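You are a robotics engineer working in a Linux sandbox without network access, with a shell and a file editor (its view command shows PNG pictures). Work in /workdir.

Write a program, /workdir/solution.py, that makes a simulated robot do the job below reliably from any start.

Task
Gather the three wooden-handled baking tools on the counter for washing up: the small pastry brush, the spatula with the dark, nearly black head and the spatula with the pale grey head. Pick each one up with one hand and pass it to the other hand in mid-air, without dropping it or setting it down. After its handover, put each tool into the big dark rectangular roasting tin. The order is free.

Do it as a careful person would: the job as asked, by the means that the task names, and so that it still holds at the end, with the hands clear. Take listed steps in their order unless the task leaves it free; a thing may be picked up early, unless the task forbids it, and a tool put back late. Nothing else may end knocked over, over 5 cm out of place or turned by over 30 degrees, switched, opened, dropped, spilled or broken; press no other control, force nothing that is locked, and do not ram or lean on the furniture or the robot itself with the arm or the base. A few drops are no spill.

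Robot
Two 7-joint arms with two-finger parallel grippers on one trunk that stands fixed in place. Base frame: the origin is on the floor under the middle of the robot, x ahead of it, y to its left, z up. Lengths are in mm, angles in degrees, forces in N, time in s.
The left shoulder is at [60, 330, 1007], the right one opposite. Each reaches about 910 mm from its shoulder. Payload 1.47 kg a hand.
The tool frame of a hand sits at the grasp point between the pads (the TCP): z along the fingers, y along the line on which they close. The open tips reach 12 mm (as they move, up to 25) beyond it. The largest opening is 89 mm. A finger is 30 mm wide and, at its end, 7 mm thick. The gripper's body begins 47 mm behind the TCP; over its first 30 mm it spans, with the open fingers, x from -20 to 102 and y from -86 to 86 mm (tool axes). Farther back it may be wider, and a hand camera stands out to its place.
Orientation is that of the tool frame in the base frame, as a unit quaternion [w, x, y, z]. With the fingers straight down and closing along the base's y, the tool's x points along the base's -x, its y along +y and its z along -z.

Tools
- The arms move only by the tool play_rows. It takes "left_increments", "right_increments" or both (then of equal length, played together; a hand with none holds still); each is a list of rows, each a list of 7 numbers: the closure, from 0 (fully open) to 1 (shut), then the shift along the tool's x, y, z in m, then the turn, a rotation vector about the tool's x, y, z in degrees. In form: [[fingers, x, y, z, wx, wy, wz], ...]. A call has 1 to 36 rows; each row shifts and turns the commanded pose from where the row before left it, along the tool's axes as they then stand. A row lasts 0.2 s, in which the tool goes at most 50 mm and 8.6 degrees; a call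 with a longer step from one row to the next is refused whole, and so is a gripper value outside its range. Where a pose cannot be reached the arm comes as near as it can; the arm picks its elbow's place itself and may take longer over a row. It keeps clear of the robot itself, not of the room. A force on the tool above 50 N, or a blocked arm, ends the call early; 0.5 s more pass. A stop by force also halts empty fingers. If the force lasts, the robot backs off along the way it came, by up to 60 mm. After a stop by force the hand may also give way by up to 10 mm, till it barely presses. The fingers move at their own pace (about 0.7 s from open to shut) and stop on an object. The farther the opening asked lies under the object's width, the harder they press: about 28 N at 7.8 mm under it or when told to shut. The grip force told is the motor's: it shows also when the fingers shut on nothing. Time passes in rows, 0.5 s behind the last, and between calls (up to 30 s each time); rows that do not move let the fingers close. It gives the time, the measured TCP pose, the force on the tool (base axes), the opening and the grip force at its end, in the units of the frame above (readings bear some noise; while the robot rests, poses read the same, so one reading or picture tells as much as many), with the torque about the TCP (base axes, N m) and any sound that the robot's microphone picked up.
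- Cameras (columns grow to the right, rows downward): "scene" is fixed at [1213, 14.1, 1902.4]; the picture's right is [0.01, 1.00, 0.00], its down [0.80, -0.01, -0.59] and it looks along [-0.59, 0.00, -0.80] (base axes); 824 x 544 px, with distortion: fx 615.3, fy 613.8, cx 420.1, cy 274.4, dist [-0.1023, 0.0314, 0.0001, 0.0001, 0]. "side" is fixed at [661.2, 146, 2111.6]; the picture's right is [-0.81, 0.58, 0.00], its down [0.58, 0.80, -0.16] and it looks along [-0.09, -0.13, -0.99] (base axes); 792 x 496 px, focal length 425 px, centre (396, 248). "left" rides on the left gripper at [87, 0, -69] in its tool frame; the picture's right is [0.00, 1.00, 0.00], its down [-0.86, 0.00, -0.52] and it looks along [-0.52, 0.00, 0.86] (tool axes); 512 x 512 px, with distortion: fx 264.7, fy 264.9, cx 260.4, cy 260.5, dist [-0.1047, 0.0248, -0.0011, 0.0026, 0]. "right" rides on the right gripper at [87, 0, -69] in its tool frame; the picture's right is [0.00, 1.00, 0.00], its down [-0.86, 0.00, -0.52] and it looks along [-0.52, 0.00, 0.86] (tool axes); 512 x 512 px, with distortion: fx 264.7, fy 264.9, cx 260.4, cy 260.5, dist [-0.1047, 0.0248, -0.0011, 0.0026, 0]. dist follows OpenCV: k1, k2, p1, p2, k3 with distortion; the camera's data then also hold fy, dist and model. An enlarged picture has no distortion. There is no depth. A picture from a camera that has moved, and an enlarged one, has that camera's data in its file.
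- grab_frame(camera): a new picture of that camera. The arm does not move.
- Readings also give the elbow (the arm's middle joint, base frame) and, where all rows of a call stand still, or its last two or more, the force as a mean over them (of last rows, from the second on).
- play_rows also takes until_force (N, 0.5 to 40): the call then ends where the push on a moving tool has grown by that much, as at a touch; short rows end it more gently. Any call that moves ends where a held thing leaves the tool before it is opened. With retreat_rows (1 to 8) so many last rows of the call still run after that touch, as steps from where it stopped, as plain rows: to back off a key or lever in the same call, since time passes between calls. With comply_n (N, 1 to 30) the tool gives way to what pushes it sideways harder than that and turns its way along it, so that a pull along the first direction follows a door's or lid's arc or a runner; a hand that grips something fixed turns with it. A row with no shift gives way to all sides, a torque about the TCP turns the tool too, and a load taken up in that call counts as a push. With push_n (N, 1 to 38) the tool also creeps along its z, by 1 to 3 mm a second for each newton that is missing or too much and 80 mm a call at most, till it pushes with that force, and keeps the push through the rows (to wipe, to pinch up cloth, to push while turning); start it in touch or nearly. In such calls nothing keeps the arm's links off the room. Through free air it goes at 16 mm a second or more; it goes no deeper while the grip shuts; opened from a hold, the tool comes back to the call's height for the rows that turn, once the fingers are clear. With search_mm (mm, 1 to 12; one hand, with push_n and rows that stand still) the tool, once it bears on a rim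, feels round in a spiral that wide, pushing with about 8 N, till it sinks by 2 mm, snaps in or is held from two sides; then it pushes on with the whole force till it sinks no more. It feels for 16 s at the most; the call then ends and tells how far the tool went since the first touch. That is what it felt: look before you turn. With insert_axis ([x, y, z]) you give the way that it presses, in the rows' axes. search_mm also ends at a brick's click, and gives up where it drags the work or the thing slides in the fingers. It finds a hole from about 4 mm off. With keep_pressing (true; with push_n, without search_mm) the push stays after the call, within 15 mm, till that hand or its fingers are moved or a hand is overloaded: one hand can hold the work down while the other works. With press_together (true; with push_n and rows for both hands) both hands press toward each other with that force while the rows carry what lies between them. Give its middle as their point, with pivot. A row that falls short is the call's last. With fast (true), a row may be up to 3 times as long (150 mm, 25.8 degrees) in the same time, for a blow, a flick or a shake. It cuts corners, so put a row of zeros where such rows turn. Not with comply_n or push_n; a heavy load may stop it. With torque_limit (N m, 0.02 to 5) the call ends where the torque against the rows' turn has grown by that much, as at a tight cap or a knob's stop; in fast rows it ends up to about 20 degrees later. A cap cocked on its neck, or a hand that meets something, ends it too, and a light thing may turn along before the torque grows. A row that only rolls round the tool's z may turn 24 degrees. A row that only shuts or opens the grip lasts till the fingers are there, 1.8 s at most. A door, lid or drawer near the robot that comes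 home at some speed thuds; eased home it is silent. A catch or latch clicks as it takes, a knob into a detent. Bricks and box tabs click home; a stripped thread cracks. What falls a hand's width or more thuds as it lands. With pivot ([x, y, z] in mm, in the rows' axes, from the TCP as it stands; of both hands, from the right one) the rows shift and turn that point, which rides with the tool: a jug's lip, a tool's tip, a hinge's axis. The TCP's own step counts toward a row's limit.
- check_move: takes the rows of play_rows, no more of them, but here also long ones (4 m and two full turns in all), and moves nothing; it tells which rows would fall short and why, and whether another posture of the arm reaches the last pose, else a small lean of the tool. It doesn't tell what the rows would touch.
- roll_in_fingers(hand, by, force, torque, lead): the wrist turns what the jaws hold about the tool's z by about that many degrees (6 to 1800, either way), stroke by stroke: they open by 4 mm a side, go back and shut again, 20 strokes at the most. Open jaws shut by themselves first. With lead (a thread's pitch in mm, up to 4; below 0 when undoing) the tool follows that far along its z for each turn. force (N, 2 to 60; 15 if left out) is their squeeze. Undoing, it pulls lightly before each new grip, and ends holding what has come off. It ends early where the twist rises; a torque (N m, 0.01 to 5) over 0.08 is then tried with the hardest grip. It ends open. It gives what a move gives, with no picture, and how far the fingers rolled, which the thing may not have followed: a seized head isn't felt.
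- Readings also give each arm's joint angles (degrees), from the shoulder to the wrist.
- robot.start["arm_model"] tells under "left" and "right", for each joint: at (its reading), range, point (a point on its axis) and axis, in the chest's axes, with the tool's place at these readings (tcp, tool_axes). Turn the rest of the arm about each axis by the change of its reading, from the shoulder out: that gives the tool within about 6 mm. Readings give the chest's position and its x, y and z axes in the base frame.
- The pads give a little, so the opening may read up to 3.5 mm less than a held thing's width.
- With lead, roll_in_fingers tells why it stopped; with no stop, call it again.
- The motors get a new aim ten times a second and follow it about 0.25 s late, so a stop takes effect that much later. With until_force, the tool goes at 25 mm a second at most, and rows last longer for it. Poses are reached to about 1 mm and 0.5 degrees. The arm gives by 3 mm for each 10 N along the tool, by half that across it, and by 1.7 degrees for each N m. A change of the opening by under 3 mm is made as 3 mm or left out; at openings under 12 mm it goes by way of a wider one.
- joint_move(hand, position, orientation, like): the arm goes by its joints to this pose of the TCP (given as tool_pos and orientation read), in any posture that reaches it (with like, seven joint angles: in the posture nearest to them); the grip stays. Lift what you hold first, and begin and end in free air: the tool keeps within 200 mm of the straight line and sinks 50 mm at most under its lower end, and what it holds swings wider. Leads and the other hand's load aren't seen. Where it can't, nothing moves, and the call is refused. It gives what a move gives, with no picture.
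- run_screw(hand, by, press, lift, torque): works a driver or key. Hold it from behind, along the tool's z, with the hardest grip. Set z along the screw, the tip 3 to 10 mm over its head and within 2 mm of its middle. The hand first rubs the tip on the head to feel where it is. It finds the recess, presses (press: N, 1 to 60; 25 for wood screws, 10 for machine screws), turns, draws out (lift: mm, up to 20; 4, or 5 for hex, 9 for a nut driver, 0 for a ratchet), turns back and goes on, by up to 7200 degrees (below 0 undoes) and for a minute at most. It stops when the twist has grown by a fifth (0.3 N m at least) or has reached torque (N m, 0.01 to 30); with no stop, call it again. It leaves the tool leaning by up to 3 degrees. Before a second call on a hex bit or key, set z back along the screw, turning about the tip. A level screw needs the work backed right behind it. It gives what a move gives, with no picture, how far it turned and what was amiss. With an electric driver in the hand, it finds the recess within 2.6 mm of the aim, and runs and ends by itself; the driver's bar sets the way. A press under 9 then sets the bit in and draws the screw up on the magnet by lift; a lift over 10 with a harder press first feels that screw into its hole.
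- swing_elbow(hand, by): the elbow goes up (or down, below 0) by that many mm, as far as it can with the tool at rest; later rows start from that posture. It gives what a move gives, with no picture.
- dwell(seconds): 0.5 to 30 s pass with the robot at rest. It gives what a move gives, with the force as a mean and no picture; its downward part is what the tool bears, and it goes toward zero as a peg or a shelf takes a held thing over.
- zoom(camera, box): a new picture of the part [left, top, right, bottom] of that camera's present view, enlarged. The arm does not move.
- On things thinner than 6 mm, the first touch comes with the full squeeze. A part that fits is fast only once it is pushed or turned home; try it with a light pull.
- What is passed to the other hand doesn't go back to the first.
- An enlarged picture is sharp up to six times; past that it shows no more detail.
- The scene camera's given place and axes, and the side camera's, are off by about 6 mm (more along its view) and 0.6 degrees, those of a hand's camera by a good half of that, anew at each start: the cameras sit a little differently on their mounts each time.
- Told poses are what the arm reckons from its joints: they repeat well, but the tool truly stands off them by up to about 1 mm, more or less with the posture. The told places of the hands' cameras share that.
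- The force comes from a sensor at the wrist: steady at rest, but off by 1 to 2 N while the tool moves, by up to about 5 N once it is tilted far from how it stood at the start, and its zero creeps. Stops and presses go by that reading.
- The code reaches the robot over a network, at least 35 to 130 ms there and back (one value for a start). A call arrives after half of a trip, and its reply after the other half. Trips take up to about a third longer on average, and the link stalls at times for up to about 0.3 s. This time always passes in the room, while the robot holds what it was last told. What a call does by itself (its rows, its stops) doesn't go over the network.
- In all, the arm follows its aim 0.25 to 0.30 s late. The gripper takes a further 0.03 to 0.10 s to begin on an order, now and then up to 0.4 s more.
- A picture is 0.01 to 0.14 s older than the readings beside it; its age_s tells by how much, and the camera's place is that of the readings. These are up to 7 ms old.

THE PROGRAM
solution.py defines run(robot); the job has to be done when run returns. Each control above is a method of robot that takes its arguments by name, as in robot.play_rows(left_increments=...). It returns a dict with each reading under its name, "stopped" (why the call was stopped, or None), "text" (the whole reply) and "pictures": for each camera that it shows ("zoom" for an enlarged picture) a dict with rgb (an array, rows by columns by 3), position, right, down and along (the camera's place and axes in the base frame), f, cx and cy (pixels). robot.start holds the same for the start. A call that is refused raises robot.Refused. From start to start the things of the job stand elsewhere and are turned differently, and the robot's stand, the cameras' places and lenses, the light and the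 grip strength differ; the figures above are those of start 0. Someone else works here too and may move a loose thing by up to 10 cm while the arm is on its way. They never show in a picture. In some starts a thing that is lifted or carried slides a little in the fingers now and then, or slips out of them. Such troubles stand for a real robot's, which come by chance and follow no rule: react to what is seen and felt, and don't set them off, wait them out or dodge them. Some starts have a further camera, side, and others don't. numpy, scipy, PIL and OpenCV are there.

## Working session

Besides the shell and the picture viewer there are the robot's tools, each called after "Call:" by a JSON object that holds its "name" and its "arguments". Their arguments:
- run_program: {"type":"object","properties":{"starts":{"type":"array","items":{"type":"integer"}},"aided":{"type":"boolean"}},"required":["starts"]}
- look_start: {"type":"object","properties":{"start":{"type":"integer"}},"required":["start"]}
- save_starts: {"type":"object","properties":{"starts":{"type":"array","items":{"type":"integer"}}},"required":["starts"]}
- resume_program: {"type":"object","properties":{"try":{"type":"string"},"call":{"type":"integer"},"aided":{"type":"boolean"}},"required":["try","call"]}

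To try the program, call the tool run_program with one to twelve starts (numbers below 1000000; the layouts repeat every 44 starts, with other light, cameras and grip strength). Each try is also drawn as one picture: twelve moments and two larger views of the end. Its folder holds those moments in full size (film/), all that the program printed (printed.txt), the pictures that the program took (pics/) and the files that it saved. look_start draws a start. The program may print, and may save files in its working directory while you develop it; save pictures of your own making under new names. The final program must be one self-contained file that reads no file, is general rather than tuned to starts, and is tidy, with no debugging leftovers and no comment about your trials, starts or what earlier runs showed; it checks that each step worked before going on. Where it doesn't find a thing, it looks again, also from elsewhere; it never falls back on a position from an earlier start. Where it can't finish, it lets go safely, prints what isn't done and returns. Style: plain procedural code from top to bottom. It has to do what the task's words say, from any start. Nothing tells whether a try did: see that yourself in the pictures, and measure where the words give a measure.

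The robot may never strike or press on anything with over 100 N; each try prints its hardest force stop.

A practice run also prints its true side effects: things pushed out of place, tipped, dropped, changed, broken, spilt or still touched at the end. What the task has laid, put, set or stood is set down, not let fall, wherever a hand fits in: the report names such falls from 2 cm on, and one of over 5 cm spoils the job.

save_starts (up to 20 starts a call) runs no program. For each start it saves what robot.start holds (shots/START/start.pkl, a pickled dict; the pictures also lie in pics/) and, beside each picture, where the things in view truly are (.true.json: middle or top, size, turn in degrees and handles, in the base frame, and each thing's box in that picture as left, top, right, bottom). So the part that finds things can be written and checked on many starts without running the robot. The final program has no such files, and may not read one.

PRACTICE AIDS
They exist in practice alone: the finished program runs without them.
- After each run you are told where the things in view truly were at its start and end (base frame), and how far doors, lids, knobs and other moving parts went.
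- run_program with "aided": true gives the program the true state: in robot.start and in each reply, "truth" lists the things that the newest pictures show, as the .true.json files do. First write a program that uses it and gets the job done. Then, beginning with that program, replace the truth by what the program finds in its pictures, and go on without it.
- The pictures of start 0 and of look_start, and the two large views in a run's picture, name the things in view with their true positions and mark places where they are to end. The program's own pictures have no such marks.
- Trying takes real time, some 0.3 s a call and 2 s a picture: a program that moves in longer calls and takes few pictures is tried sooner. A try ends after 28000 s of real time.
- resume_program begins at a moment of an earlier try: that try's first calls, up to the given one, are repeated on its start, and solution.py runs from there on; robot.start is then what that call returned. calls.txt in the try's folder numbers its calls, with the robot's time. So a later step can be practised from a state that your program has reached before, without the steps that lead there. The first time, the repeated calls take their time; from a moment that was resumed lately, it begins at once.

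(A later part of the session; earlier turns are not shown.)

```bash
cd /workdir; ls runs; for d in $(ls -d runs/* | tail -12); do echo == $d; grep -E "SETBACK|MOVED|plan_pick|depth vs|Traceback|Error" $d/printed.txt | sed 's/np.float64//g; s/np.int64//g' | cut -c1-200; done
```

```text
002_start0
004_start0
005_start14
005_start2
005_start20
005_start21
005_start22
005_start25
005_start28
005_start3
005_start30
005_start4
005_start5
005_start9
== runs/005_start14
plan_pick pastry brush 2.799572203934478 ((24, (0.0), (20.0), 109, -5),)
depth vs plan 1.7698807641563548
TIN MOVED [ 605.         -300.           -3.05432619] [ 684.         -304.            2.93215314]
plan_pick dark spatula 0.05735525745443574 ((34, (0.0), (0.0), 284, -188),)
depth vs plan 0.6000000000000227
SETBACK dark spatula the left arm refused a move: it found no way there; nothing moved
plan_pick dark spatula 0.036935191687058826 ((34, (0.0), (0.0), 181, -124),)
depth vs plan 0.2999999999999545
plan_pick pale spatula 0.06317221068004797 ((34, (0.0), (0.0), 444, -12),)
depth vs plan 0.5
SETBACK pale spatula the left arm refused a move: it found no way there; nothing moved
plan_pick pale spatula 0.1811321241365625 ((24, (0.0), (0.0), 245, -180),)
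depth vs plan 0.20000000000004547
SETBACK pale spatula the left arm refused a move: it found no way there; nothing moved
plan_pick pale spatula 0.570721963228046 ((34, (0.0), (0.0), 137, -106),)
depth vs plan 0.39999999999997726
== runs/005_start2
plan_pick pastry brush 0.005683608266578788 ((34, (0.0), (0.0), 294, -94),)
depth vs plan 1.2000000000000455
plan_pick dark spatula 0.06534375627904174 ((34, (0.0), (0.0), 219, -244),)
depth vs plan 0.5
SETBACK dark spatula the left arm refused a move: it found no way there; nothing moved
plan_pick dark spatula 0.15572341022065378 ((24, (0.0), (0.0), 175, -114),)
depth vs plan 0.2999999999999545
SETBACK dark spatula the left arm refused a move: it found no way there; nothing moved
plan_pick dark spatula 0.016685127901940718 ((34, (0.0), (0.0), 189, -210),)
depth vs plan 0.2999999999999545
SETBACK dark spatula the left arm refused a move: it found no way there; nothing moved
plan_pick dark spatula 0.06520988937458866 ((34, (0.0), (0.0), 212, -92),)
depth vs plan 0.2999999999999545
plan_pick pale spatula 0.004444487189676594 ((34, (0.0), (0.0), 475, -256),)
depth vs plan 0.5
SETBACK pale spatula the left arm refused a move: it found no way there; nothing moved
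plan_pick pale spatula 0.018445530930524656 ((34, (0.0), (0.0), 209, -123),)
depth vs plan 0.39999999999997726
SETBACK pale spatula the left arm refused a move: it found no way there; nothing moved
plan_pick pale spatula 0.03590745808262029 ((34, (0.0), (0.0), 291, -165),)
depth vs plan 0.39999999999997726
SETBACK pale spatula the left arm refused a move: it found no way there; nothing moved
plan_pick pale spatula 0.19278523039275947 ((24, (0.0), (0.0), 201, -93),)
depth vs plan 0.20000000000004547
SETBACK pale spatula the left arm refused a move: it found no way there; nothing moved
== runs/005_start20
plan_pick pastry brush 11.785174925100216 (((112.99999999999997), (-14.0), (15.0), 61, -1),)
depth vs plan 1.359346034127524
plan_pick dark spatula 0.008365368880383379 ((34, (0.0), (0.0), 372, -229),)
depth vs plan 0.7000000000000455
plan_pick pale spatula 2.9643432093365734 ((34, (-8.0), (0.0), 523, 0),)
depth vs plan 0.49727186403790796
== runs/005_start21
plan_pick pastry brush 3.1595718260257115 ((24, (6.0), (15.0), 149, 0),)
depth vs plan 1.2750692116598517
plan_pick dark spatula 0.019480646484823196 ((34, (0.0), (0.0), 23, -129),)
depth vs plan 0.7000000000000455
SETBACK dark spatula the left arm refused a move: it found no way there; nothing moved
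plan_pick dark spatula 0.006040288006637865 ((34, (0.0), (0.0), 75, -76),)
depth vs plan 1.0
SETBACK dark spatula the left arm refused a move: it found no way there; nothing moved
plan_pick dark spatula 0.004445847453902601 ((34, (0.0), (0.0), 169, -139),)
depth vs plan 0.7000000000000455
plan_pick pale spatula 0.004444939315237179 ((34, (0.0), (0.0), 446, -190),)
depth vs plan 1.0
SETBACK pale spatula the left arm refused a move: it found no way there; nothing moved
plan_pick pale spatula 0.010648190320222569 ((34, (0.0), (0.0), 108, -131),)
depth vs plan 0.7000000000000455
== runs/005_start22
plan_pick pastry brush 0.030038820245179808 ((34, (0.0), (0.0), 15, -124),)
depth vs plan 2.6000000000000227
plan_pick dark spatula 0.00444444461323797 ((34, (0.0), (0.0), 207, -175),)
depth vs plan 1.3999999999999773
plan_pick pale spatula 5.1645991610814255 ((34, (10.0), (10.0), 186, 0),)
depth vs plan 1.062721366446751
== runs/005_start25
plan_pick pastry brush 0.41956495149311734 ((24, (0.0), (0.0), 137, -7),)
depth vs plan 1.5
SETBACK pastry brush the left arm refused a move: it found no way there; nothing moved
plan_pick pastry brush 0.5715878226636636 ((24, (0.0), (0.0), 245, -125),)
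depth vs plan 1.2999999999999545
SETBACK pastry brush the left arm refused a move: it found no way there; nothing moved
plan_pick pastry brush 0.04710183049467518 ((34, (0.0), (0.0), 251, -66),)
depth vs plan 7.2999999999999545
plan_pick dark spatula 0.004517344553039447 ((34, (0.0), (0.0), 234, -222),)
depth vs plan 0.39999999999997726
plan_pick pale spatula 0.028837666582287667 ((34, (0.0), (0.0), 512, -49),)
depth vs plan 0.2999999999999545
SETBACK pale spatula the left arm refused a move: it found no way there; nothing moved
plan_pick pale spatula 0.00818158184547811 ((34, (0.0), (0.0), 324, -97),)
depth vs plan 0.2999999999999545
SETBACK pale spatula the left arm refused a move: it found no way there; nothing moved
plan_pick pale spatula 0.009568761374819709 ((34, (0.0), (0.0), 265, -68),)
depth vs plan 0.20000000000004547
== runs/005_start28
plan_pick pastry brush 0.11795433914899482 ((34, (0.0), (0.0), 98, -95),)
depth vs plan 1.6000000000000227
plan_pick dark spatula 3.210381166642612 ((58, (8.0), (5.0), 137, -2),)
depth vs plan 0.04907547839120082
plan_pick pale spatula 0.4228695588923562 ((24, (0.0), (0.0), 248, -193),)
depth vs plan 0.7000000000000455
SETBACK pale spatula the left arm refused a move: it found no way there; nothing moved
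plan_pick pale spatula 0.05154960150917316 ((34, (0.0), (0.0), 234, -119),)
depth vs plan 0.7000000000000455
== runs/005_start3
plan_pick pastry brush 9.930878183699578 (((125.0), (-12.0), (10.0), 12, -9),)
depth vs plan 0.23704006754155332
TIN MOVED [ 700.         -302.           -3.14159265] [ 700.         -302.            3.14159265]
plan_pick dark spatula 0.24360695577940114 ((24, (0.0), (0.0), 174, -161),)
depth vs plan 0.2999999999999545
SETBACK dark spatula the left arm refused a move: it found no way there; nothing moved
plan_pick dark spatula 0.04641234531459368 ((34, (0.0), (0.0), 217, -119),)
depth vs plan 0.39999999999997726
SETBACK dark spatula the left arm refused a move: it found no way there; nothing moved
plan_pick dark spatula 0.01592535532802708 ((34, (0.0), (0.0), 202, -63),)
depth vs plan 0.20000000000004547
SETBACK dark spatula the left arm refused a move: it found no way there; nothing moved
plan_pick dark spatula 0.04132843825976366 ((34, (0.0), (0.0), 220, -126),)
depth vs plan 0.20000000000004547
SETBACK dark spatula the left arm refused a move: it found no way there; nothing moved
plan_pick pale spatula 3.649098632548501 ((86, (0.0), (20.0), 324, 0),)
depth vs plan 0.04158528324661964
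SETBACK pale spatula the right arm refused a move: it found no way there; nothing moved
plan_pick pale spatula inf ()
SETBACK pale spatula no grip
plan_pick pale spatula inf ()
SETBACK pale spatula no grip
plan_pick pale spatula inf ()
SETBACK pale spatula no grip
== runs/005_start30
plan_pick pastry brush 13.525891098140596 ((100, (16.0), (15.0), 109, -1),)
depth vs plan 0.2796255852912918
plan_pick dark spatula 0.17188626947683908 ((24, (-2.0), (0.0), 32, -2),)
depth vs plan -0.15385680800307006
plan_pick pale spatula 0.004449882847222938 ((34, (0.0), (0.0), 364, -88),)
depth vs plan 0.20000000000004547
== runs/005_start4
plan_pick pastry brush 7.09235291750679 ((34, (10.0), (20.0), 187, 0),)
depth vs plan -0.8845220032386492
plan_pick dark spatula 0.028020587861805807 ((34, (0.0), (0.0), 178, -210),)
SETBACK dark spatula MOVED at low
plan_pick dark spatula 0.006685772101142127 ((34, (0.0), (0.0), 127, -216),)
depth vs plan -0.7999999999999545
plan_pick pale spatula 0.7033559744764116 ((34, (2.0), (0.0), 364, -7),)
depth vs plan -1.2272158465962066
== runs/005_start5
plan_pick pastry brush 19.97456100657554 ((34, (-22.0), (0.0), 127, -6),)
depth vs plan 0.429295333449896
plan_pick dark spatula 0.1296049139935718 ((24, (0.0), (0.0), 182, -171),)
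depth vs plan 0.7999999999999545
SETBACK dark spatula the left arm refused a move: it found no way there; nothing moved
plan_pick dark spatula 0.027026160909066864 ((34, (0.0), (0.0), 296, -134),)
depth vs plan 0.7999999999999545
SETBACK dark spatula the left arm refused a move: it found no way there; nothing moved
plan_pick dark spatula 0.04831984495637949 ((34, (0.0), (0.0), 287, -118),)
depth vs plan 0.7999999999999545
plan_pick pale spatula 0.00696282246466823 ((34, (0.0), (0.0), 336, -1),)
depth vs plan 0.7000000000000455
== runs/005_start9
plan_pick pastry brush 1.7500124932466439 ((24, (2.0), (15.0), 141, -1),)
depth vs plan 1.6310169877215723
plan_pick dark spatula 0.33782564163626044 ((34, (0.0), (0.0), 126, -172),)
depth vs plan 0.6000000000000227
plan_pick pale spatula 0.7051877975324959 ((24, (0.0), (10.0), 504, -2),)
depth vs plan 0.7695524985521229
```

```bash
cd /workdir && ls && ls dev runs && cat dev/motion.py
```

```text
dev
pics
runs
shots
solution.py
start0
viz
dev:
aided_main.py
base.py
k.py
mont.py
motion.py
overview.py
plan_test.py

runs:
002_start0
004_start0
005_start14
005_start2
005_start20
005_start21
005_start22
005_start25
005_start28
005_start3
005_start30
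005_start4
005_start5
005_start9
import itertools
from types import SimpleNamespace

import cv2
import numpy as np
from scipy.spatial.transform import Rotation

# Lengths are in mm. Tools: handle length, head length, head half-width.
TOOLS = {"pastry brush": (143, 57, 20), "dark spatula": (160, 80, 28), "pale spatula": (160, 80, 28)}
HANDLE_RADIUS = 7
TIN_HALF = np.array([170.0, 125.0])
TIN_HEIGHT = 80
TIN_WALL = 4

FULL_OPENING = 88.8
FINGERTIP = 25
CAMERA_MOUNT = np.array([87.0, 0.0, -69.0])
WRIST_BACK, WRIST_SIDE, ARM_SPAN = 247, 76, 643
PICK_OPENING, TAKE_OPENING, RELEASE_OPENING = 36, 50, 25
GRIP_SPACING = 56
TAKE_DEPTH = 11
CARRY_HEIGHT = 200
UP = np.array([0.0, 0.0, 1.0])
AHEAD = np.array([1.0, 0.0, 0.0])
SIDE = {"left": 1, "right": -1}
OTHER = {"left": "right", "right": "left"}


class Setback(Exception):
    pass


def unit(v):
    return v / np.linalg.norm(v, axis=-1, keepdims=True)


def frame(x, z):
    z = unit(np.asarray(z, float))
    x = unit(x - z * np.dot(x, z))
    return np.column_stack([x, np.cross(z, x), z])


def heading(angle):
    return np.array([np.cos(angle), np.sin(angle), 0.0])


def pose(rig, hand):
    w, x, y, z = rig.now[hand + "_orientation"]
    return np.array(rig.now[hand + "_tool_pos"], float), Rotation.from_quat([x, y, z, w]).as_matrix()


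def shoulder(rig, hand):
    start = rig.robot.start
    return start["chest position"] + np.array(start["chest axes"]).T @ start["arm_model"][hand]["point"][0]


def forward_kinematics(rig, hand, angles):
    start = rig.robot.start
    model = start["arm_model"][hand]
    turn, shift = np.array(start["chest axes"]).T, np.array(start["chest position"])
    points, axes = [], []
    for axis, point, change in zip(np.array(model["axis"]), np.array(model["point"]), angles - model["at"]):
        points.append(turn @ point + shift)
        axes.append(turn @ axis)
        joint = Rotation.from_rotvec(axis * change, degrees=True).as_matrix()
        shift = shift + turn @ (point - joint @ point)
        turn = turn @ joint
    return turn @ model["tcp"] + shift, turn @ np.array(model["tool_axes"]).T, np.array(points), np.array(axes)


def elbow_up_posture(rig, hand, position, axes):
    angles = np.array([0.0, 10, 0, 90, 0, 80, 0])
    free = [0, 1, 3, 4, 5, 6]
    for _ in range(60):
        at, turned, points, joint_axes = forward_kinematics(rig, hand, angles)
        error = np.r_[position - at, 300 * Rotation.from_matrix(axes @ turned.T).as_rotvec()]
        jacobian = np.hstack([np.cross(joint_axes, at - points), 300 * joint_axes]).T[:, free]
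        step = np.linalg.solve(jacobian.T @ jacobian + 400 * np.eye(6), jacobian.T @ error)
        angles[free] += np.degrees(step) * 0.3 / max(0.3, np.abs(step).max())
    angles[6] = (angles[6] + 180) % 360 - 180
    return angles


def overreach(rig, hand, position, axes):
    fingers = axes[..., 2]
    to_shoulder = shoulder(rig, hand) - (position - WRIST_BACK * fingers)
    along = np.sum(to_shoulder * fingers, axis=-1)
    across = np.sqrt(np.sum(to_shoulder ** 2, axis=-1) - along ** 2)
    return np.hypot(along, across - WRIST_SIDE) - ARM_SPAN


def pulled_in(rig, hand, position, axes):
    inward = unit((shoulder(rig, hand) - position) * [1, 1, 0])
    for _ in range(60):
        if overreach(rig, hand, position, axes) < -8:
            break
        position = position + 5 * inward
    return position


def travel(rig, hand, position, axes):
    x, y, z, w = Rotation.from_matrix(axes).as_quat().tolist()
    like = elbow_up_posture(rig, hand, position, axes)
    try:
        rig.now = rig.robot.joint_move(hand=hand, position=position.tolist(), orientation=[w, x, y, z], like=like.tolist())
    except rig.robot.Refused as refusal:
        raise Setback(f"the {hand} arm refused a move: {refusal}")
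    log(rig, hand, 'travel', position)
    if np.linalg.norm(pose(rig, hand)[0] - position) > 8:
        raise Setback(f"the {hand} arm stopped short: {rig.now['stopped']}")


def slide(rig, hand, position, axes=None, step=25.0, guard=None):
    at, turned = pose(rig, hand)
    turn = np.zeros(3) if axes is None else Rotation.from_matrix(turned.T @ axes).as_rotvec(degrees=True)
    count = int(max(np.linalg.norm(position - at) / step, np.linalg.norm(turn) / 6)) + 1
    rows = []
    for _ in range(count):
        rows.append([rig.closure[hand], *(turned.T @ (position - at) / count / 1000).tolist(), *(turn / count).tolist()])
        turned = turned @ Rotation.from_rotvec(turn / count, degrees=True).as_matrix()
    options = {"until_force": guard} if guard else {}
    for first in range(0, count, 36):
        rig.now = rig.robot.play_rows(**{hand + "_increments": rows[first:first + 36]}, **options)
        if rig.now["stopped"]:
            break
    log(rig, hand, 'slide', position)
    return np.linalg.norm(pose(rig, hand)[0] - position)


def set_opening(rig, hand, opening):
    rig.closure[hand] = 1 - opening / FULL_OPENING
    rig.now = rig.robot.play_rows(**{hand + "_increments": [[rig.closure[hand], 0, 0, 0, 0, 0, 0]]})
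    log(rig, hand, f'opening {opening}', None)


def holds(rig, hand):
    return rig.closure[hand] == 1 and 8 < rig.now[hand + "_gripper_width"] < 19


def check_hold(rig, hand):
    if not holds(rig, hand):
        raise Setback(f"the {hand} hand doesn't hold the handle")


def rest(rig, hand):
    travel(rig, hand, np.array([380.0, 390 * SIDE[hand], rig.counter + 340]), frame(AHEAD, [0.5, 0, -0.87]))


def hand_outline(opening):
    y = opening / 2
    edges = []
    for sx, sy in itertools.product((1, -1), repeat=2):
        edges.append(np.array([(15, y + 7, FINGERTIP), (15, y + 14, -15), (8, y + 51, -45), (30, 52, -50), (38, 50, -150)]) * (sx, sy, 1))
    for sy in (1, -1):
        edges.append(np.array([(73, 15, -78), (97, 15, -66), (108, 15, -86)]) * (1, sy, 1))
        edges.append(np.array([(-30, 52, -50), (-55, 16, -85)]) * (1, sy, 1))
    return np.vstack([np.linspace(a, b, 5) for edge in edges for a, b in zip(edge, edge[1:])])


def tool_outline(tool):
    _, head, half_width = TOOLS[tool["name"]]
    along = unit(tool["neck"] - tool["butt"])
    across = unit(np.cross(UP, along))
    handle = np.linspace(tool["butt"], tool["neck"], 12)
    blade = np.linspace(tool["neck"], tool["neck"] + head * along, 7)
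    return np.vstack([line + side * width * across for line, width in ((handle, HANDLE_RADIUS), (blade, half_width), (blade, half_width / 3)) for side in (1, -1)])


def tin_axes(tin):
    return np.column_stack([heading(tin[2]), heading(tin[2] + np.pi / 2), UP])


def outside_tin(tin, points):
    local = (points[..., :2] - tin[:2]) @ tin_axes(tin)[:2, :2]
    return (np.abs(local) - TIN_HALF).max(axis=-1)


def wall_clearance(rig, points, inside):
    beside = outside_tin(rig.tin, points)
    beside = -beside - TIN_WALL if inside else beside
    return np.maximum(beside, points[..., 2] - rig.counter - TIN_HEIGHT).min(axis=-1)


def leaning_frames(along, rolls, pitches):
    options = np.array(list(itertools.product((0, 180), rolls, pitches)), float)
    axes = frame(along, -UP) @ Rotation.from_euler("ZXY", options, degrees=True).as_matrix()
    return axes, options[:, 1], options[:, 2]


def wrist_cost(rig, hand, positions, axes):
    outward = unit((positions - shoulder(rig, hand)) * [1, 1, 0])
    turn = np.degrees(np.arccos(np.clip(np.sum(unit(axes[..., 0] * [1, 1, 0]) * outward, axis=-1), -1, 1)))
    return np.where(turn < 135, (turn / 100) ** 4, np.inf)


def plan_pick(rig, hand, tool):
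    length = np.linalg.norm(tool["butt"] - tool["neck"])
    along = unit(tool["butt"] - tool["neck"])
    inside = outside_tin(rig.tin, tool["neck"]) < 0
    axes, roll, pitch = leaning_frames(along, np.arange(-24, 25, 2), np.arange(-30, 31, 5))
    fingers = axes[..., 2]
    corner_drop = 15 * np.abs(axes[:, 2, 0]) + 14 * np.abs(axes[:, 2, 1])
    depth = FINGERTIP - (HANDLE_RADIUS - corner_drop) / -fingers[:, 2]
    outline = hand_outline(PICK_OPENING) @ axes.transpose(0, 2, 1)
    best = (np.inf, None, None)
    for spot in (24, 34, 46, 58, 86, 100, length - 30, length - 18):
        positions = tool["neck"] + spot * along - depth[:, None] * fingers
        clear = np.min([wall_clearance(rig, (positions - back * fingers)[:, None] + outline, inside) for back in (0, 25, 50)], axis=0)
        short = np.maximum(overreach(rig, hand, positions + 3 * fingers, axes), overreach(rig, hand, positions - 45 * fingers, axes))
        cost = (roll / 5) ** 2 + (pitch / 12) ** 2 + ((spot - 30) / 60) ** 2 + (np.maximum(0, 16 - clear) / 4) ** 2
        cost = np.where((short < 0) & (clear > 2), cost + wrist_cost(rig, hand, positions, axes), np.inf)
        i = np.argmin(cost)
        if cost[i] < best[0]:
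            best = (cost[i], positions[i], axes[i], (spot, roll[i], pitch[i], round(clear[i]), round(short[i])))
    return best


def plan_place(rig, hand, held):
    tin = tin_axes(rig.tin)
    axes, roll, pitch = leaning_frames(tin[:, 0], np.arange(-20, 21, 5), np.arange(-20, 21, 5))
    tool = tool_outline(held) @ axes.transpose(0, 2, 1)
    body = hand_outline(RELEASE_OPENING) @ axes.transpose(0, 2, 1)
    middle = (tool.max(axis=1) + tool.min(axis=1)) / 2
    height = -np.minimum(tool[..., 2].min(axis=1) - HANDLE_RADIUS, body[..., 2].min(axis=1))
    fall = height + middle[:, 2] - HANDLE_RADIUS
    lying = [tool_outline(t)[:, :2] for t in rig.laid.values()]
    best = (np.inf, None, None)
    for along, across in itertools.product(np.arange(-45, 46, 15), np.arange(-60, 61, 10)):
        positions = np.r_[rig.tin[:2], 0] + tin @ [along, across, 0] - middle
        positions[:, 2] = rig.counter + TIN_WALL + height
        clear = np.minimum(wall_clearance(rig, positions[:, None] + body, True), -outside_tin(rig.tin, positions[:, None] + tool).max(axis=1) - TIN_WALL - 10)
        short = overreach(rig, hand, positions + (TIN_HEIGHT + 15) * UP, axes)
        cost = (roll / 10) ** 2 + (fall / 10) ** 2 + (np.maximum(0, 14 - clear) / 4) ** 2 - abs(across) / 12
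        cost = np.where((short < 0) & (clear > 4), cost + wrist_cost(rig, hand, positions, axes), np.inf)
        if lying and np.isfinite(cost).any():
            footprint = positions[:, None, :2] + np.concatenate([tool, body[:, body[0, :, 2] < 0]], axis=1)[..., :2]
            gaps = cKDTree(np.vstack(lying)).query(footprint)[0]
            cost += (np.maximum(0, 16 - gaps.min(axis=1)) / 5) ** 2 + np.sum(gaps < 8, axis=1)
        i = np.argmin(cost)
        if cost[i] < best[0]:
            best = (cost[i], positions[i], axes[i], (along, across, roll[i], pitch[i], round(clear[i]), round(short[i]), round(fall[i])))
    return best
from scipy.spatial import cKDTree
```

```bash
cd /workdir && cat dev/aided_main.py && cat dev/base.py
```

```text
import pickle, os
def log(rig, hand, tag, target):
    s = rig.now; h = hand
    print(f"  {s['t']:6.1f} {h:5s} {tag:10s}", s[h+'_tool_pos'], 'to', None if target is None else np.round(target).tolist(), 'F', s[h+'_ft_force'], 'w', s[h+'_gripper_width'], s[h+'_gripper_force'], 'q', np.round(s[h+'_joint angles']).astype(int).tolist(), (s['stopped'] or '')[:110], [k+':'+str(s[k]) for k in s if 'sound' in k or 'reach' in k or 'heard' in k])
    for hh in SIDE:
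        if rig.closure[hh] == 1 and 'truth' in s and getattr(rig,'current',None):
            t = truth_tools(rig, s['truth']).get(rig.current)
            if t:
                p, R = pose(rig, hh)
                print(' ' * 20, hh, 'in hand: centre', np.round((t['c'] - p) @ R).tolist(), 'yaw', t['t']['yaw'], 'tilt', t['t']['tilt'], 'z', t['t']['foot_top_z'])

def truth_tools(rig, truth):
    out = {}
    sp = [t for t in truth if t['name'] == 'spatula']
    for t in truth:
        if t['name'] == 'pastry brush': out['pastry brush'] = t
    if len(sp) == 2:
        out['dark spatula'], out['pale spatula'] = sp
    elif len(sp) == 1 and rig.lastc:
        n = min(('dark spatula', 'pale spatula'), key=lambda n: np.linalg.norm(rig.lastc[n] - sp[0]['centre']) - (150 if n == rig.current else 0))
        out[n] = sp[0]
    res = {}
    for n, t in out.items():
        L, H, _ = TOOLS[n]; c = np.array(t['centre']); d = heading(np.radians(t['yaw']))
        rig.lastc[n] = c
        res[n] = dict(name=n, butt=c - (L + H) / 2 * d, neck=c + (L - (L + H) / 2) * d, c=c, t=t)
    return res

def grab(rig, camera, tag):
    g = rig.robot.grab_frame(camera=camera)
    rig.n += 1
    pic = g['pictures'][camera]
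    os.makedirs('data', exist_ok=True)
    pickle.dump(dict(pic=pic, truth=g['truth'], camera=camera, tag=tag, current=rig.current, now={k: v for k, v in rig.now.items() if k not in ('pictures', 'truth', 'arm_model')}), open(f'data/{rig.n:03d}_{camera}_{tag}.pkl', 'wb'))
    for t in g['truth']:
        if t['name'] == 'turkey roaster':
            tin = np.array([*t['centre'][:2], np.radians(t['yaw'])])
            if rig.tin is not None and np.abs(tin - rig.tin).max() > 3: print('TIN MOVED', rig.tin, tin)
            rig.tin = tin
    return truth_tools(rig, g['truth'])

def survey(rig):
    found = {}
    for hand, y in (('right', -300), ('left', 200)):
        set_opening(rig, hand, FULL_OPENING)
        travel(rig, hand, np.array([540.0, y, rig.counter + 350]), frame(AHEAD, [0.57, 0, -0.82]))
        found.update(grab(rig, hand, 'survey'))
    rest(rig, 'right')
    return found

def moved(a, b):
    return max(np.linalg.norm((a[k] - b[k])[:2]) for k in ('neck', 'butt'))

def pick(rig, hand, tool):
    set_opening(rig, hand, FULL_OPENING)
    for _ in range(3):
        plan = plan_pick(rig, hand, tool); print('plan_pick', tool['name'], plan[0], plan[3:])
        cost, position, axes = plan[:3]
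        if position is None: raise Setback('no grip')
        high = pulled_in(rig, hand, position - 130 * axes[:, 2], axes)
        if np.linalg.norm(pose(rig, hand)[0] - high) > 150:
            travel(rig, hand, pulled_in(rig, hand, high + 80 * UP, axes), axes)
        travel(rig, hand, high, axes)
        seen = grab(rig, hand, 'high').get(tool['name'])
        if seen is None: raise Setback('gone')
        shift, tool = moved(seen, tool), seen
        if shift < 12: break
        print('MOVED at high', shift)
    set_opening(rig, hand, PICK_OPENING)
    fingers = axes[:, 2]
    if slide(rig, hand, position - 45 * fingers, guard=5) > 4: raise Setback('blocked')
    seen = grab(rig, hand, 'low').get(tool['name'])
    if seen is None or moved(seen, tool) > 8: raise Setback('MOVED at low')
    if slide(rig, hand, position - 14 * fingers, guard=5) > 4: raise Setback('blocked')
    slide(rig, hand, position + 10 * fingers, step=1.6, guard=3)
    if abs(axes[2, 1]) > 0.06:
        set_opening(rig, hand, 20)
        slide(rig, hand, position + 10 * fingers, step=1.0, guard=3)
    print('depth vs plan', (pose(rig, hand)[0] - position) @ fingers)
    set_opening(rig, hand, 0)
    check_hold(rig, hand)
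    at, turned = pose(rig, hand)
    held = dict(name=tool['name'], **{k: (tool[k] - at) @ turned * [1, 0, 1] for k in ('neck', 'butt')})
    print('held', held)
    slide(rig, hand, position - 45 * fingers, step=12)
    check_hold(rig, hand)
    slide(rig, hand, high)
    check_hold(rig, hand)
    return held

def hand_over(rig, giver, held):
    taker = OTHER[giver]; side = SIDE[giver]
    centre = np.array([580.0, 0, rig.counter + CARRY_HEIGHT])
    along = unit(held['neck'] - held['butt']); along = along * np.sign(along[0])
    level = frame(along, UP - along * along[2]).T
    middle = (held['neck'] + held['butt']) / 2
    at, axes = pose(rig, giver)
    travel(rig, giver, pulled_in(rig, giver, np.array([560.0, 120 * side, centre[2]]), axes), axes); check_hold(rig, giver)
    axes = frame(AHEAD, -UP) @ level
    travel(rig, giver, centre + [0, 100 * side, 0] - axes @ middle, axes); check_hold(rig, giver)
    axes = frame(AHEAD, [0, -side, 0]) @ level
    travel(rig, giver, centre - axes @ middle, axes); check_hold(rig, giver)
    set_opening(rig, taker, FULL_OPENING)
    view = frame(AHEAD, [0, 0.5 * side, -0.87])
    travel(rig, taker, centre - 135 * view[:, 2] + 5 * AHEAD, view); check_hold(rig, giver)
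    grab(rig, giver, 'own')
    seen = grab(rig, taker, 'inhand')[held['name']]
    at, turned = pose(rig, giver)
    for k in ('neck', 'butt'):
        seen[k] = at + turned @ ((seen[k] - at) @ turned * [1, 0, 1])
        print('   ', k, 'nominal', held[k].round(), 'seen', ((seen[k] - at) @ turned).round())
    along = unit(seen['butt'] - seen['neck']); length = np.linalg.norm(seen['butt'] - seen['neck'])
    gripped = (at + 18 * turned[:, 2] - seen['neck']) @ along
    spot = gripped + GRIP_SPACING if length - gripped > gripped else min(gripped - GRIP_SPACING, 40)
    x = along * np.sign(along[0])
    axes = frame(x, np.cross(turned[:, 1], x) * np.sign(np.cross(turned[:, 1], x)[1] * side))
    position = seen['neck'] + spot * along - TAKE_DEPTH * axes[:, 2]
    print('gripped', gripped, 'spot', spot)
    travel(rig, taker, position - 90 * axes[:, 2], axes); check_hold(rig, giver)
    set_opening(rig, taker, TAKE_OPENING)
    grab(rig, taker, 'pretake')
    if slide(rig, taker, position, axes, guard=5) > 4: raise Setback('taker blocked')
    check_hold(rig, giver)
    set_opening(rig, taker, 0); check_hold(rig, taker)
    at, turned2 = pose(rig, taker)
    held = dict(name=held['name'], **{k: (seen[k] - at) @ turned2 * [1, 0, 1] for k in ('neck', 'butt')})
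    set_opening(rig, giver, TAKE_OPENING)
    check_hold(rig, taker)
    rig.passed[held['name']] = taker
    at, turned = pose(rig, giver)
    slide(rig, giver, at - 90 * turned[:, 2])
    rest(rig, giver)
    check_hold(rig, taker)
    return held

def place(rig, hand, held):
    plan = plan_place(rig, hand, held); print('plan_place', plan[0], plan[3:])
    cost, position, axes = plan[:3]
    if position is None: raise Setback('no place')
    at = pose(rig, hand)[0]
    travel(rig, hand, np.array([at[0], at[1] + 60 * SIDE[hand], rig.counter + CARRY_HEIGHT + 10]), frame(AHEAD, -UP)); check_hold(rig, hand)
    travel(rig, hand, pulled_in(rig, hand, np.r_[rig.tin[:2], rig.counter + 270], axes), axes); check_hold(rig, hand)
    grab(rig, hand, 'tin')
    plan = plan_place(rig, hand, held); print('plan_place', plan[0], plan[3:])
    cost, position, axes = plan[:3]
    above = position + (TIN_HEIGHT + 15) * UP
    travel(rig, hand, pulled_in(rig, hand, above + 60 * UP, axes), axes); check_hold(rig, hand)
    slide(rig, hand, above, axes); check_hold(rig, hand)
    grab(rig, hand, 'tinlow')
    left = slide(rig, hand, position + 14 * UP, guard=5); check_hold(rig, hand)
    left = slide(rig, hand, position - 10 * UP, step=2, guard=4); check_hold(rig, hand)
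    print('place height vs plan', pose(rig, hand)[0][2] - position[2])
    at, turned = pose(rig, hand)
    set_opening(rig, hand, RELEASE_OPENING)
    slide(rig, hand, above)
    slide(rig, hand, pulled_in(rig, hand, above + 60 * UP, axes))
    set_opening(rig, hand, FULL_OPENING)
    travel(rig, hand, pulled_in(rig, hand, np.r_[rig.tin[:2], rig.counter + 270], axes), axes)
    seen = grab(rig, hand, 'laid')
    rig.laid[held['name']] = seen[held['name']]
    rest(rig, hand)

def run(robot):
    rig = SimpleNamespace(robot=robot, now=robot.start, closure={'left': 0.0, 'right': 0.0}, counter=915.0, tin=None, laid={}, passed={}, n=0, lastc={}, current=None)
    truth_tools(rig, robot.start['truth'])
    tools = survey(rig)
    for name in TOOLS:
        rig.current = name
        for attempt in range(4):
            try:
                hand = rig.passed.get(name, 'left')
                held = pick(rig, hand, tools[name])
                if name not in rig.passed:
                    held = hand_over(rig, hand, held)
                place(rig, rig.passed[name], held)
                break
            except Setback as e:
                print('SETBACK', name, e); print(rig.now['text'])
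                grab(rig, 'scene', 'setback')
                for hand in SIDE:
                    if rig.closure[hand] == 1: set_opening(rig, hand, PICK_OPENING)
                    at, axes = pose(rig, hand)
                    if at[2] < rig.counter + 250:
                        slide(rig, hand, at - 90 * axes[:, 2])
                        rest(rig, hand)
                tools = survey(rig)
    grab(rig, 'scene', 'end')
import numpy as np, cv2, pickle, time, os
from scipy.spatial.transform import Rotation as Rot
def pose(s,h):
    w,x,y,z=s[h+'_orientation']
    return np.array(s[h+'_tool_pos'],float),Rot.from_quat([x,y,z,w]).as_matrix()
def quat(R):
    x,y,z,w=Rot.from_matrix(R).as_quat(); return [float(w),float(x),float(y),float(z)]
def down(yaw):
    x=np.array([np.cos(np.radians(yaw)),np.sin(np.radians(yaw)),0]); z=np.array([0,0,-1.])
    return np.column_stack([x,np.cross(z,x),z])
def rows_to(p0,R0,p1,R1,c,step=35,turn=7,n=None,w=None):
    if w is None: w=Rot.from_matrix(R0.T@R1).as_rotvec()
    if n is None: n=int(max(1,np.ceil(np.linalg.norm(p1-p0)/step),np.ceil(np.degrees(np.linalg.norm(w))/turn)))
    out=[];R=R0
    for i in range(n):
        out.append([float(c),*map(float,R.T@(p1-p0)/n/1000),*map(float,np.degrees(w)/n)])
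        R=R@Rot.from_rotvec(w/n).as_matrix()
    return out
def go(robot,s,h,p,R,c,step=35,turn=7,**kw):
    rows=rows_to(*pose(s,h),np.array(p,float),R,c,step,turn)
    for i in range(0,len(rows),36):
        s=robot.play_rows(**{h+'_increments':rows[i:i+36]},**kw)
        if s['stopped']: break
    return s
def show(s,h,tag=''):
    print(tag,'t',s['t'],h,s[h+'_tool_pos'],s[h+'_orientation'],'F',s[h+'_ft_force'],'T',s[h+'_ft_torque'],'w',s[h+'_gripper_width'],s[h+'_gripper_force'],'q',s[h+'_joint angles'],'el',s[h+'_elbow'],'STOP',s['stopped'])
def project(pic,P):
    d=np.atleast_2d(P)-pic['position']
    z=d@pic['along'];x=d@pic['right']/z;y=d@pic['down']/z
    k1,k2,p1,p2,k3=pic.get('dist',np.zeros(5)); r=x*x+y*y; g=1+k1*r+k2*r*r+k3*r**3
    return np.stack([pic['cx']+pic['f']*(x*g+2*p1*x*y+p2*(r+2*x*x)),pic['cy']+pic.get('fy',pic['f'])*(y*g+p1*(r+2*y*y)+2*p2*x*y)],-1)
def fk(start,h,q):
    m=start['arm_model'][h]
    C=np.array(start['chest axes']).T; c=np.array(start['chest position'])
    R=C.copy(); t=c.copy(); pts=[];axs=[]
    for a,p,d in zip(np.array(m['axis']),np.array(m['point']),np.radians(np.array(q)-m['at'])):
        pts.append(R@p+t); axs.append(R@a)
        Q=Rot.from_rotvec(a/np.linalg.norm(a)*d).as_matrix()
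        t=t+R@(p-Q@p); R=R@Q
    return R@m['tcp']+t, R@np.array(m['tool_axes']).T, np.array(pts), np.array(axs)
def ik(start,h,p,R,q0,j3=0):
    q=np.array(q0,float); q[2]=j3; free=[0,1,3,4,5,6]
    for it in range(100):
        pp,RR,pts,axs=fk(start,h,q)
        e=np.r_[p-pp,300*Rot.from_matrix(R@RR.T).as_rotvec()]
        if np.linalg.norm(e)<0.05: break
        J=np.hstack([np.cross(axs,pp-pts),300*axs]).T[:,free]
        d=np.linalg.solve(J.T@J+400*np.eye(6),J.T@e)
        q[free]+=np.degrees(d)*min(1,0.3/np.abs(d).max())
    q[6]=(q[6]+180)%360-180
    return q,np.linalg.norm(e)
def frame(x,z):
    x=np.array(x,float);z=np.array(z,float);z/=np.linalg.norm(z);x-=z*(x@z);x/=np.linalg.norm(x)
    return np.column_stack([x,np.cross(z,x),z])
Q0=[0,10,0,90,0,80,0]
def jm(robot,h,p,R):
    q,e=ik(robot.start,h,np.array(p,float),R,Q0)
    s=robot.joint_move(hand=h,position=list(map(float,p)),orientation=quat(R),like=list(map(float,q)))
    print('like',q.round(1),round(e,1)); show(s,h,'jm')
    return s
def loadpic(f):
    import json
    p={k:(np.array(v) if isinstance(v,list) else v) for k,v in json.load(open(f[:-4]+'.json')).items()}
    p['rgb']=cv2.imread(f)[:,:,::-1].copy(); return p
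def ortho(pic,o,u,v,nu,nv):
    g=np.array(o)+np.arange(nv)[:,None,None]*np.array(v)+np.arange(nu)[None,:,None]*np.array(u)
    m=project(pic,g.reshape(-1,3)).reshape(nv,nu,2).astype(np.float32)
    return cv2.remap(pic['rgb'],m[...,0],m[...,1],cv2.INTER_CUBIC)
```

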